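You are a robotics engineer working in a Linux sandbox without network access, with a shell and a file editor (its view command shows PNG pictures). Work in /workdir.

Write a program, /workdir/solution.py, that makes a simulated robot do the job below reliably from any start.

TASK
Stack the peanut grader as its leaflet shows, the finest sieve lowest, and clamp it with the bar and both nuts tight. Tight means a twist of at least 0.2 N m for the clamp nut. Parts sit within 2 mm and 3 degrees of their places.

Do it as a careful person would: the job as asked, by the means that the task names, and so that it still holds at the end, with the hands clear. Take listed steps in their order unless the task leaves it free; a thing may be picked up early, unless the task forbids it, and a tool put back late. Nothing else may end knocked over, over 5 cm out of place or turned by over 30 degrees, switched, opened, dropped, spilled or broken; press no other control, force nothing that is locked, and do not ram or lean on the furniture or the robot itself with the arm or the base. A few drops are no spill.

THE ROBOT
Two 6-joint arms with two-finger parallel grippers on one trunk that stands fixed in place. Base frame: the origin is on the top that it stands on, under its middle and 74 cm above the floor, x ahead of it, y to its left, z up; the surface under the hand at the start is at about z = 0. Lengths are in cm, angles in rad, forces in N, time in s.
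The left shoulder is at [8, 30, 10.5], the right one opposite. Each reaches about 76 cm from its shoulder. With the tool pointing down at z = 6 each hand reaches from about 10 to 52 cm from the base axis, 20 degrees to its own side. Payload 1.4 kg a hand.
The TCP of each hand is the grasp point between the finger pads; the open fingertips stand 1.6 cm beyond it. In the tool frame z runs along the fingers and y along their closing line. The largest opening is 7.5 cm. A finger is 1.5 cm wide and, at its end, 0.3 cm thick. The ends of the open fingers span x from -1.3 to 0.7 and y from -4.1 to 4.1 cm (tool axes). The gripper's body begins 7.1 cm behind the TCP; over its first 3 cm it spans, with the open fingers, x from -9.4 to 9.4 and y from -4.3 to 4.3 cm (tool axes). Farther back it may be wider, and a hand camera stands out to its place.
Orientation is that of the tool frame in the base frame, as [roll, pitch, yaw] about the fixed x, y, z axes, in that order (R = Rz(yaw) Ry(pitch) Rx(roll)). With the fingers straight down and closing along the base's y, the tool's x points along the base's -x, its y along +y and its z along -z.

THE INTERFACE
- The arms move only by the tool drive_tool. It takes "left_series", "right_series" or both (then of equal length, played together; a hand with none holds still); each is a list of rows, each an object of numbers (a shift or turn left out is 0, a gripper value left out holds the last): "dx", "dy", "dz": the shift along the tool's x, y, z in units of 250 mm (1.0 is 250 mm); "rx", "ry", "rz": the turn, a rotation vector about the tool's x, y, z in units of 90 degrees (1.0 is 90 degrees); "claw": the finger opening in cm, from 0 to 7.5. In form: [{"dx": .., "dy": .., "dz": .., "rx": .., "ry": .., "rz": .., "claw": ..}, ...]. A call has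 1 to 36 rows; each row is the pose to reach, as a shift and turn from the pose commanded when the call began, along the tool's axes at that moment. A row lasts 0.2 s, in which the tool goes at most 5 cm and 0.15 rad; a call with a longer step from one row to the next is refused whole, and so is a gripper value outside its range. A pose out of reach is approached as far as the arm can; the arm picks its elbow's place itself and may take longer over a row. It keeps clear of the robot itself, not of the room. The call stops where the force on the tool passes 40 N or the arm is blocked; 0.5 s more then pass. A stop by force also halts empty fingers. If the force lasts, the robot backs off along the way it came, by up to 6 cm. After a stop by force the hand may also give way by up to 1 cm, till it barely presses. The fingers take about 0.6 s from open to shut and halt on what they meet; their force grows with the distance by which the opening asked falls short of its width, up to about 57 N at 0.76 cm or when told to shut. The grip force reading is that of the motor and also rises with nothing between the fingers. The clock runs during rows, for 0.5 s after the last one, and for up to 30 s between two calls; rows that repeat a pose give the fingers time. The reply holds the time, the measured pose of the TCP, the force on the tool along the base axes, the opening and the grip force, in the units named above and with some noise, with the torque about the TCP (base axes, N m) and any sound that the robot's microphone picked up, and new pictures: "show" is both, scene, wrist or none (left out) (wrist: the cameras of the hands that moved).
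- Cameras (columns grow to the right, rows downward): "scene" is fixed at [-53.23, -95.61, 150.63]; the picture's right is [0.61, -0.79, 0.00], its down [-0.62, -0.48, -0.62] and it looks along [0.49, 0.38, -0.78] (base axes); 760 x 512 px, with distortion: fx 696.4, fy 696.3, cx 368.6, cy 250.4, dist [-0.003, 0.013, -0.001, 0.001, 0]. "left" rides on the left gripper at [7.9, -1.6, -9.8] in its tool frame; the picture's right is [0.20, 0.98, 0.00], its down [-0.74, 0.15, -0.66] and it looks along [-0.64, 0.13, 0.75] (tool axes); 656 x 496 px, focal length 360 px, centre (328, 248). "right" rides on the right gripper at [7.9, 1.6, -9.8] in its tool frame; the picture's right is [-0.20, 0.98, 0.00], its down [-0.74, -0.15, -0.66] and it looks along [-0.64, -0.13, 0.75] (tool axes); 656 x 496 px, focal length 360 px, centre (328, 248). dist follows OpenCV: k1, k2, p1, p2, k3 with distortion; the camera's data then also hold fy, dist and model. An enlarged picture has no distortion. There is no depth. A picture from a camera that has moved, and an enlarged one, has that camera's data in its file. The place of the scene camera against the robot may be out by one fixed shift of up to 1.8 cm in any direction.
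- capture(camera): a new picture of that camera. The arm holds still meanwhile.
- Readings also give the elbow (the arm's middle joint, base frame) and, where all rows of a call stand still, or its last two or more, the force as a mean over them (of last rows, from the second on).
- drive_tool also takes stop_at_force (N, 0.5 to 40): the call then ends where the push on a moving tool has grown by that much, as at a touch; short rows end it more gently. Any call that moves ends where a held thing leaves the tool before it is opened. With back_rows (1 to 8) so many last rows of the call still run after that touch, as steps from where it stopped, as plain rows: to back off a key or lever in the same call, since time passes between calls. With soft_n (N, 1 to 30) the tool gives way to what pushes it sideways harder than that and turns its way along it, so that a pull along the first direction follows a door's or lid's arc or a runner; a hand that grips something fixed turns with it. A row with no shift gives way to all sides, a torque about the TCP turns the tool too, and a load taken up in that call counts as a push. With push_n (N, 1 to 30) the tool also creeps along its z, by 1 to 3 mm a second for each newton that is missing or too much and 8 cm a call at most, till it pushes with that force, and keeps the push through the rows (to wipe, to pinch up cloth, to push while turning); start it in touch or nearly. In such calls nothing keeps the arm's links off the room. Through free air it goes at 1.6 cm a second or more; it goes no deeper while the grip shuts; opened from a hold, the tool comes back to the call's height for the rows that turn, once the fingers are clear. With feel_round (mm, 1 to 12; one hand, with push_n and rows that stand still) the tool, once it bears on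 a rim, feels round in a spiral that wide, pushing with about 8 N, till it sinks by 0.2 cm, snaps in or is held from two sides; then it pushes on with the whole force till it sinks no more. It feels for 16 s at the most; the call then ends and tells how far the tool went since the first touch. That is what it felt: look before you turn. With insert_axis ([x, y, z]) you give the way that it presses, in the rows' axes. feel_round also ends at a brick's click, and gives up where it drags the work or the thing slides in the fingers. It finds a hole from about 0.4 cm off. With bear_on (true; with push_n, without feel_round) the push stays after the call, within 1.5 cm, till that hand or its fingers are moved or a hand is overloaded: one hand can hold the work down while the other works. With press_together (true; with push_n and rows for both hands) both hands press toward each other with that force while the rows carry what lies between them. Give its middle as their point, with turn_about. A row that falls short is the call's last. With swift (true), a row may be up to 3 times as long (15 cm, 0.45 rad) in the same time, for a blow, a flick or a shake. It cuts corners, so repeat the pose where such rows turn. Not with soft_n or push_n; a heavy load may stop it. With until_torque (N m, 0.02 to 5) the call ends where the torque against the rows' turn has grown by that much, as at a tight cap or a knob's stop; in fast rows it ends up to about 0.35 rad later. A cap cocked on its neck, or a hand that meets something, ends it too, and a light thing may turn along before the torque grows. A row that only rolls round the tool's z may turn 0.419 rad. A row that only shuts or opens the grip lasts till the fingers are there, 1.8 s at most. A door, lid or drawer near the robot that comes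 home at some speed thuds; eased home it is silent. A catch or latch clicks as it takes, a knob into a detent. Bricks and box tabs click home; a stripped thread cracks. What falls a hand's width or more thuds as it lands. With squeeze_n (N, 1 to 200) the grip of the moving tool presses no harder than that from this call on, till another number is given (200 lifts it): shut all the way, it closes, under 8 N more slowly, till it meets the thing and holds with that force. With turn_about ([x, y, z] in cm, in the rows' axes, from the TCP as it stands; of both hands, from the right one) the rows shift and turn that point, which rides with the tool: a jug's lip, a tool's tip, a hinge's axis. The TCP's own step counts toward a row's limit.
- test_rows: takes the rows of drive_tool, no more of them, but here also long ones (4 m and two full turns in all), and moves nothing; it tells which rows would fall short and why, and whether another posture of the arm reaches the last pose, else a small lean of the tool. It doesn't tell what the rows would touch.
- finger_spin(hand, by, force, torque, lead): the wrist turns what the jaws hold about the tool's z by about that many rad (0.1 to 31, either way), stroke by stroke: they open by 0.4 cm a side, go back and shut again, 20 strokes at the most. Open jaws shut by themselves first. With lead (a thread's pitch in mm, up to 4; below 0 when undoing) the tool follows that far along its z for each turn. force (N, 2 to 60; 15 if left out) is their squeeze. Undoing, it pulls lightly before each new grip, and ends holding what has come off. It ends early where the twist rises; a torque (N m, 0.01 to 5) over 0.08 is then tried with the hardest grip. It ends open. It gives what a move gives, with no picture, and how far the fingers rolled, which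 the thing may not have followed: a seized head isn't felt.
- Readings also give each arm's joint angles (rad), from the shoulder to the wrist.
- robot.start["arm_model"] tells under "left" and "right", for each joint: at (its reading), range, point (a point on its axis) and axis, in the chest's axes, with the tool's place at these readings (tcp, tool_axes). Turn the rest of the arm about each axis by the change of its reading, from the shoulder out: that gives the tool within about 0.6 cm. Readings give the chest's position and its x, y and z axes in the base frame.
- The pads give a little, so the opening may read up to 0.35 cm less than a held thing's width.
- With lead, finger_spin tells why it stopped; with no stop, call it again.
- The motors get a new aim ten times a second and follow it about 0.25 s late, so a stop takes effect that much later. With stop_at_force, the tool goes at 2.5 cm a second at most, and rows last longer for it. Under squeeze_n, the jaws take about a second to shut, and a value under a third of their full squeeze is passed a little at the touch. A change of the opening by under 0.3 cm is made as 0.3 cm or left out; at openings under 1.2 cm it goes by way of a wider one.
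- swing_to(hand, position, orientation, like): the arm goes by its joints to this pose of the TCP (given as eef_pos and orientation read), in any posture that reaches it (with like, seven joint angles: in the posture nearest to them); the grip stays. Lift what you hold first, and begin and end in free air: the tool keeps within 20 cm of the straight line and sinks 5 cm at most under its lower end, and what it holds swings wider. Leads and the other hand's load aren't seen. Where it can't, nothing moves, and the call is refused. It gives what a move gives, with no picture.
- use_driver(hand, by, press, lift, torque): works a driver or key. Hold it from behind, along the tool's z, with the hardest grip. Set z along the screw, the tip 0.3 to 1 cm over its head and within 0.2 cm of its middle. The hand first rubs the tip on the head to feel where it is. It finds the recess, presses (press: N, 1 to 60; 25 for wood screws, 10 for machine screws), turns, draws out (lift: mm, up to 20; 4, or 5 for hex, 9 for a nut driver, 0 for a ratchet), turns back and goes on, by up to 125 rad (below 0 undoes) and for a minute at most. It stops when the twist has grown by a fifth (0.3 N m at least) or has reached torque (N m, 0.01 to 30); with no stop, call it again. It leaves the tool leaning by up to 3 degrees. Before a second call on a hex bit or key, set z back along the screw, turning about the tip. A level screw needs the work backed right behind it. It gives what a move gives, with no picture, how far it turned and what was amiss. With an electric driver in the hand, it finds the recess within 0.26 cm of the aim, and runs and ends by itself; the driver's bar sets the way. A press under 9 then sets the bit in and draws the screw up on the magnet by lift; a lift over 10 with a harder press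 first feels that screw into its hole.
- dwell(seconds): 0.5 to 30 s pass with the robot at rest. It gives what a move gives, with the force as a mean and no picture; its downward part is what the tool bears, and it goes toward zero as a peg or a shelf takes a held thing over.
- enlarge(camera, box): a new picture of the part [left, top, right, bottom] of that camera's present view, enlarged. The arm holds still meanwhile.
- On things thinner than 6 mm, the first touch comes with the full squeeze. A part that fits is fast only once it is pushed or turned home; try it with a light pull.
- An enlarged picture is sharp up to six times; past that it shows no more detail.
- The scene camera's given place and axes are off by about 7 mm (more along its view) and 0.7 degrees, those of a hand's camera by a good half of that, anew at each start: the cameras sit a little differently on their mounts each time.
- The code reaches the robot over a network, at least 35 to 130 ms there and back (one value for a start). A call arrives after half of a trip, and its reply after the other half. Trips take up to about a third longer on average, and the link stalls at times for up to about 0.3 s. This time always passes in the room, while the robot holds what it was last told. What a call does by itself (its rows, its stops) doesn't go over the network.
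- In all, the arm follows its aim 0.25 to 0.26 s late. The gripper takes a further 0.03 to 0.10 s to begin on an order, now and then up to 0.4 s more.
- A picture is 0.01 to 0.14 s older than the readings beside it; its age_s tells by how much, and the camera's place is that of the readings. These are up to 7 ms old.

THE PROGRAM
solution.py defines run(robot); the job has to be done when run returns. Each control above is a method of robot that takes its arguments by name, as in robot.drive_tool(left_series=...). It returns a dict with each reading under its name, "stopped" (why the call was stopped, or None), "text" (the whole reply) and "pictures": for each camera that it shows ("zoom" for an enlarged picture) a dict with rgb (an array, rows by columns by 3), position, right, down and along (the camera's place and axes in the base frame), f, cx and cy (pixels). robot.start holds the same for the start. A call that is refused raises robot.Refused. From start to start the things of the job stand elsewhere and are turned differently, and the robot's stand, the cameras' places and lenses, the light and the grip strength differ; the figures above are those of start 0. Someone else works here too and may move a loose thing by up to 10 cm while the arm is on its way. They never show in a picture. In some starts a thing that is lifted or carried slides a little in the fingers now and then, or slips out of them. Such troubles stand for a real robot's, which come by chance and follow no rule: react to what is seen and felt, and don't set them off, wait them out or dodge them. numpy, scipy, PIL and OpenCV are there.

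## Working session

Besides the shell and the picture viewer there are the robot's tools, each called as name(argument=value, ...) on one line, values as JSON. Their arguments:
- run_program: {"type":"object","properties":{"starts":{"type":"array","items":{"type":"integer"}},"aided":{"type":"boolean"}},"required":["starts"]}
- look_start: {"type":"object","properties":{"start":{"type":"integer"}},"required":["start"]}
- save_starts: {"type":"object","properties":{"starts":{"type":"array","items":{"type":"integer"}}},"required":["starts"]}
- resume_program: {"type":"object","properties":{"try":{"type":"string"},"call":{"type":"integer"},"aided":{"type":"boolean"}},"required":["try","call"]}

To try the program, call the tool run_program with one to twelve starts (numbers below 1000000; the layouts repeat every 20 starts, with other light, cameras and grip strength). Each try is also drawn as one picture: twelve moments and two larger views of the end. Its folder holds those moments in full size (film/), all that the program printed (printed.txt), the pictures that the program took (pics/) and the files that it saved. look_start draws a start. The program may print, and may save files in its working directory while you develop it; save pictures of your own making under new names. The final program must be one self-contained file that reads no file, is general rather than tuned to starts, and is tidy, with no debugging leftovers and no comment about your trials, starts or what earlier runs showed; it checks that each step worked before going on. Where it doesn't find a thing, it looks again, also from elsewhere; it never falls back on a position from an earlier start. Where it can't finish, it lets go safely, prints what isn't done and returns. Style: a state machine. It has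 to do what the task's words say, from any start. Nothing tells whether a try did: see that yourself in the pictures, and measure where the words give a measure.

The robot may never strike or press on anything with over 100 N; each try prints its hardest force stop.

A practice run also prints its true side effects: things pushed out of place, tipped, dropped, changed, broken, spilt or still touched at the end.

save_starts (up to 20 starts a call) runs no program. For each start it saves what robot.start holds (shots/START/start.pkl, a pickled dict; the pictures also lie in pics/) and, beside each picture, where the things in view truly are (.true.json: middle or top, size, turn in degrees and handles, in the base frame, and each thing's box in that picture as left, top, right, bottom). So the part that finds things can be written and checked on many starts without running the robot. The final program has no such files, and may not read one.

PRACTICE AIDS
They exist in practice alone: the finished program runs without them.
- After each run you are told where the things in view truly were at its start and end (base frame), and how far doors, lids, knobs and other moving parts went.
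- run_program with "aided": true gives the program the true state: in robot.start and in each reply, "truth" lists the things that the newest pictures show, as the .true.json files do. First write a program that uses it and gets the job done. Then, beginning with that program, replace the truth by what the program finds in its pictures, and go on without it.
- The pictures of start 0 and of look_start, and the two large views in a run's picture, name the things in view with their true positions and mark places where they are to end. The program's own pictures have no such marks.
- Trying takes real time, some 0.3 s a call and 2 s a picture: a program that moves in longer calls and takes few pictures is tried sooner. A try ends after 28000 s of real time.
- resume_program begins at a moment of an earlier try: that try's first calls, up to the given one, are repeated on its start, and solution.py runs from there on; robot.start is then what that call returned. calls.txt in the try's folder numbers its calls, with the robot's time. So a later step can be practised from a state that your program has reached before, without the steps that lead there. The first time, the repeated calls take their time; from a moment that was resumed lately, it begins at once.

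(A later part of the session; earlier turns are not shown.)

View /workdir/view/extra_overviews.png

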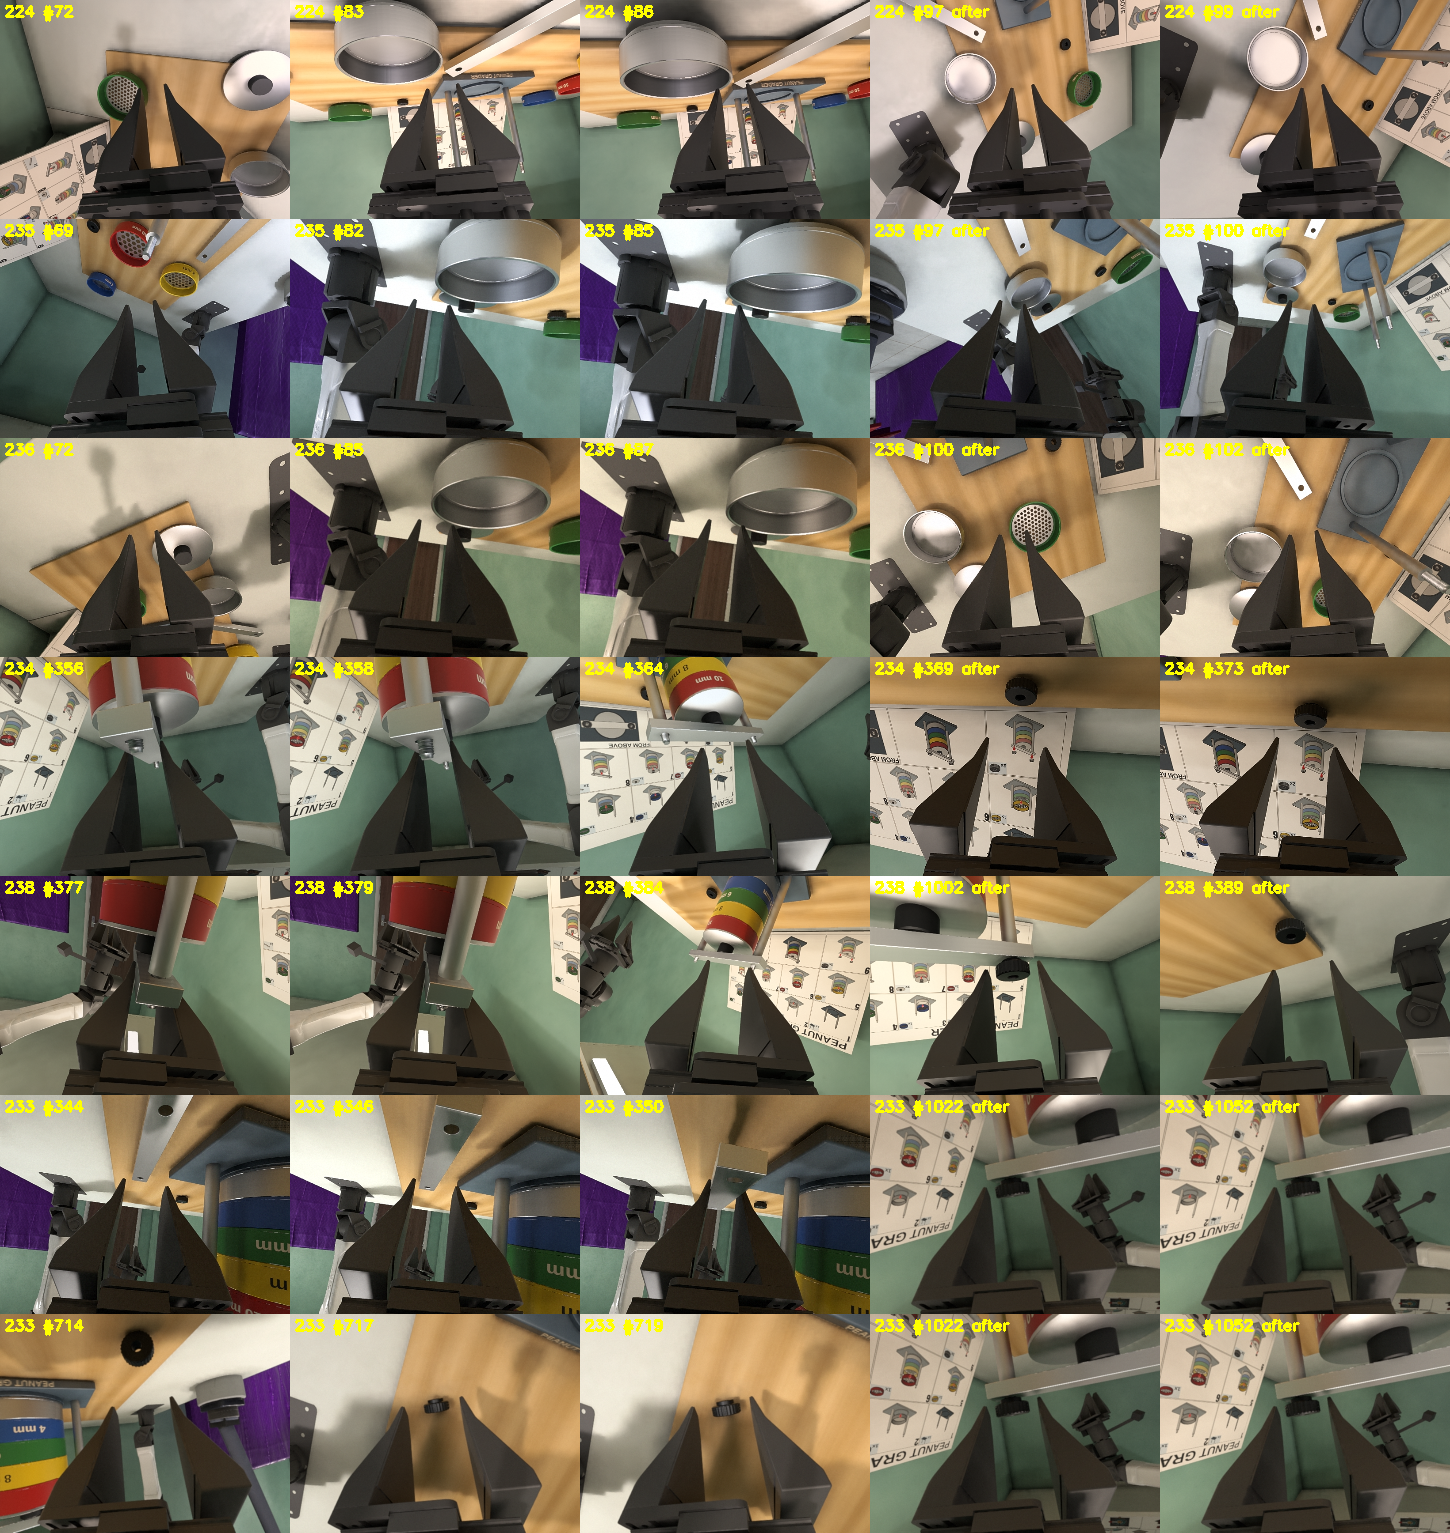

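View /workdir/view/end232.png

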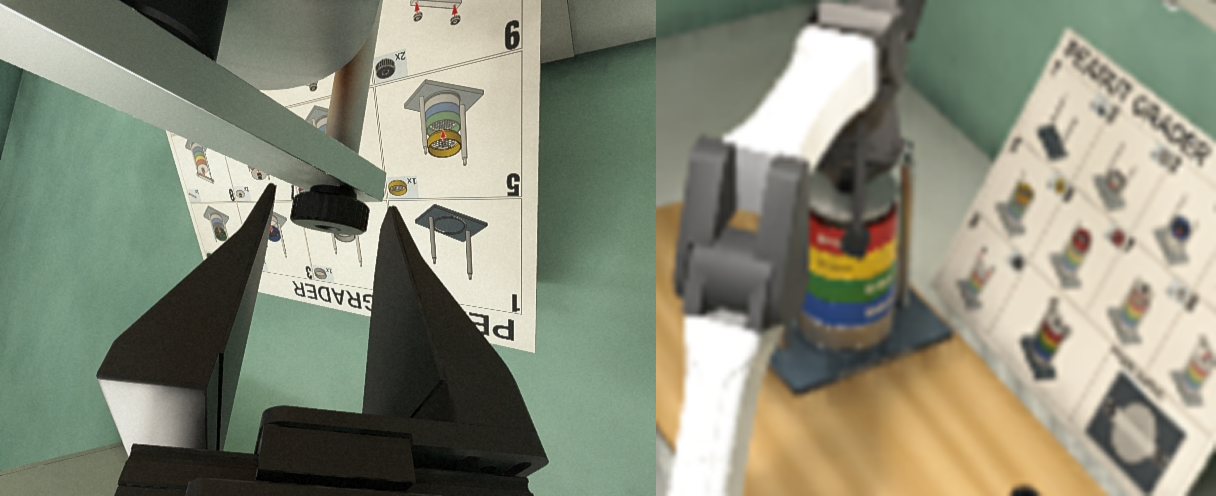

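```bash
cd /workdir && python - <<'EOF'
import glob,cv2,numpy as np
ev=[('052_start234',386),('052_start238',404),('053_start233',357),('053_start233',728)]
num=lambda f:int(f.split('/')[-1].split('_')[0])
rows=[]
for r,n in ev:
    fs=sorted((f for f in glob.glob(f'runs/{r}/pics/*.png') if 'zoom' not in f and 'scene' not in f),key=num)
    ims=[]
    for f in [f for f in fs if num(f)<n][-2:]+[f for f in fs if num(f)>n][:3]:
        im=cv2.resize(cv2.imread(f),(290,219)); cv2.putText(im,f'{r[-3:]} #{num(f)}'+(' after' if num(f)>n else ''),(4,16),0,0.5,(0,255,255),2); ims.append(im)
    rows.append(np.hstack(ims))
cv2.imwrite('view/extra_overviews2.png',np.vstack(rows))
EOF
cmp solution.py runs/053_start247/solution.py && echo "solution.py is the file that was tried"; grep -n "^import\|^from" solution.py; grep -n -i "trial\|debug\|truth\|start [0-9]\|layout\|TODO" solution.py
```

```text
solution.py is the file that was tried
6:from dataclasses import dataclass, field, replace
8:import cv2
9:import numpy as np
10:from scipy.spatial.transform import Rotation
```

View /workdir/view/extra_overviews2.png

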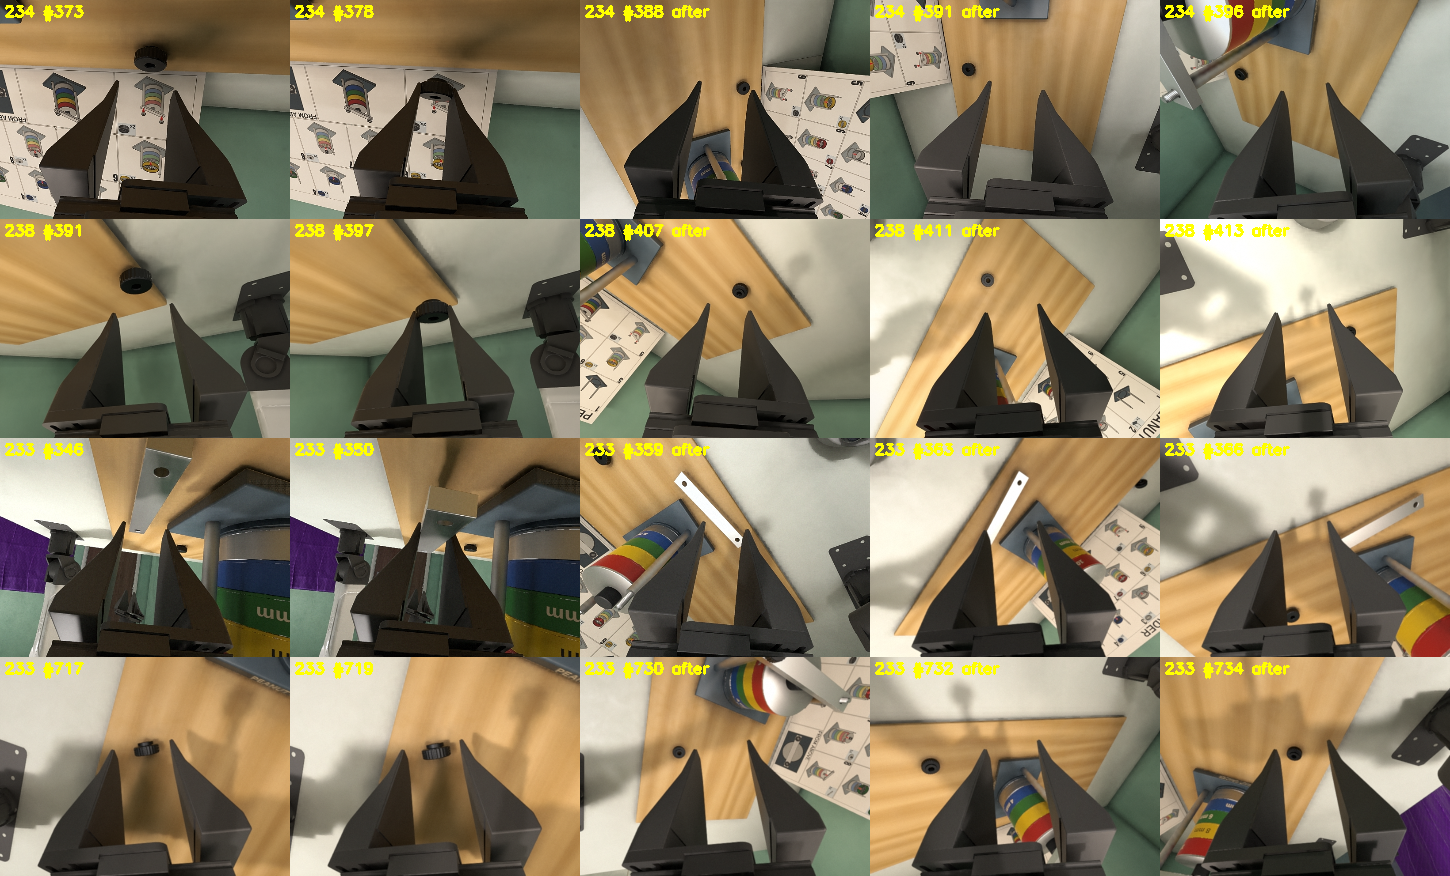

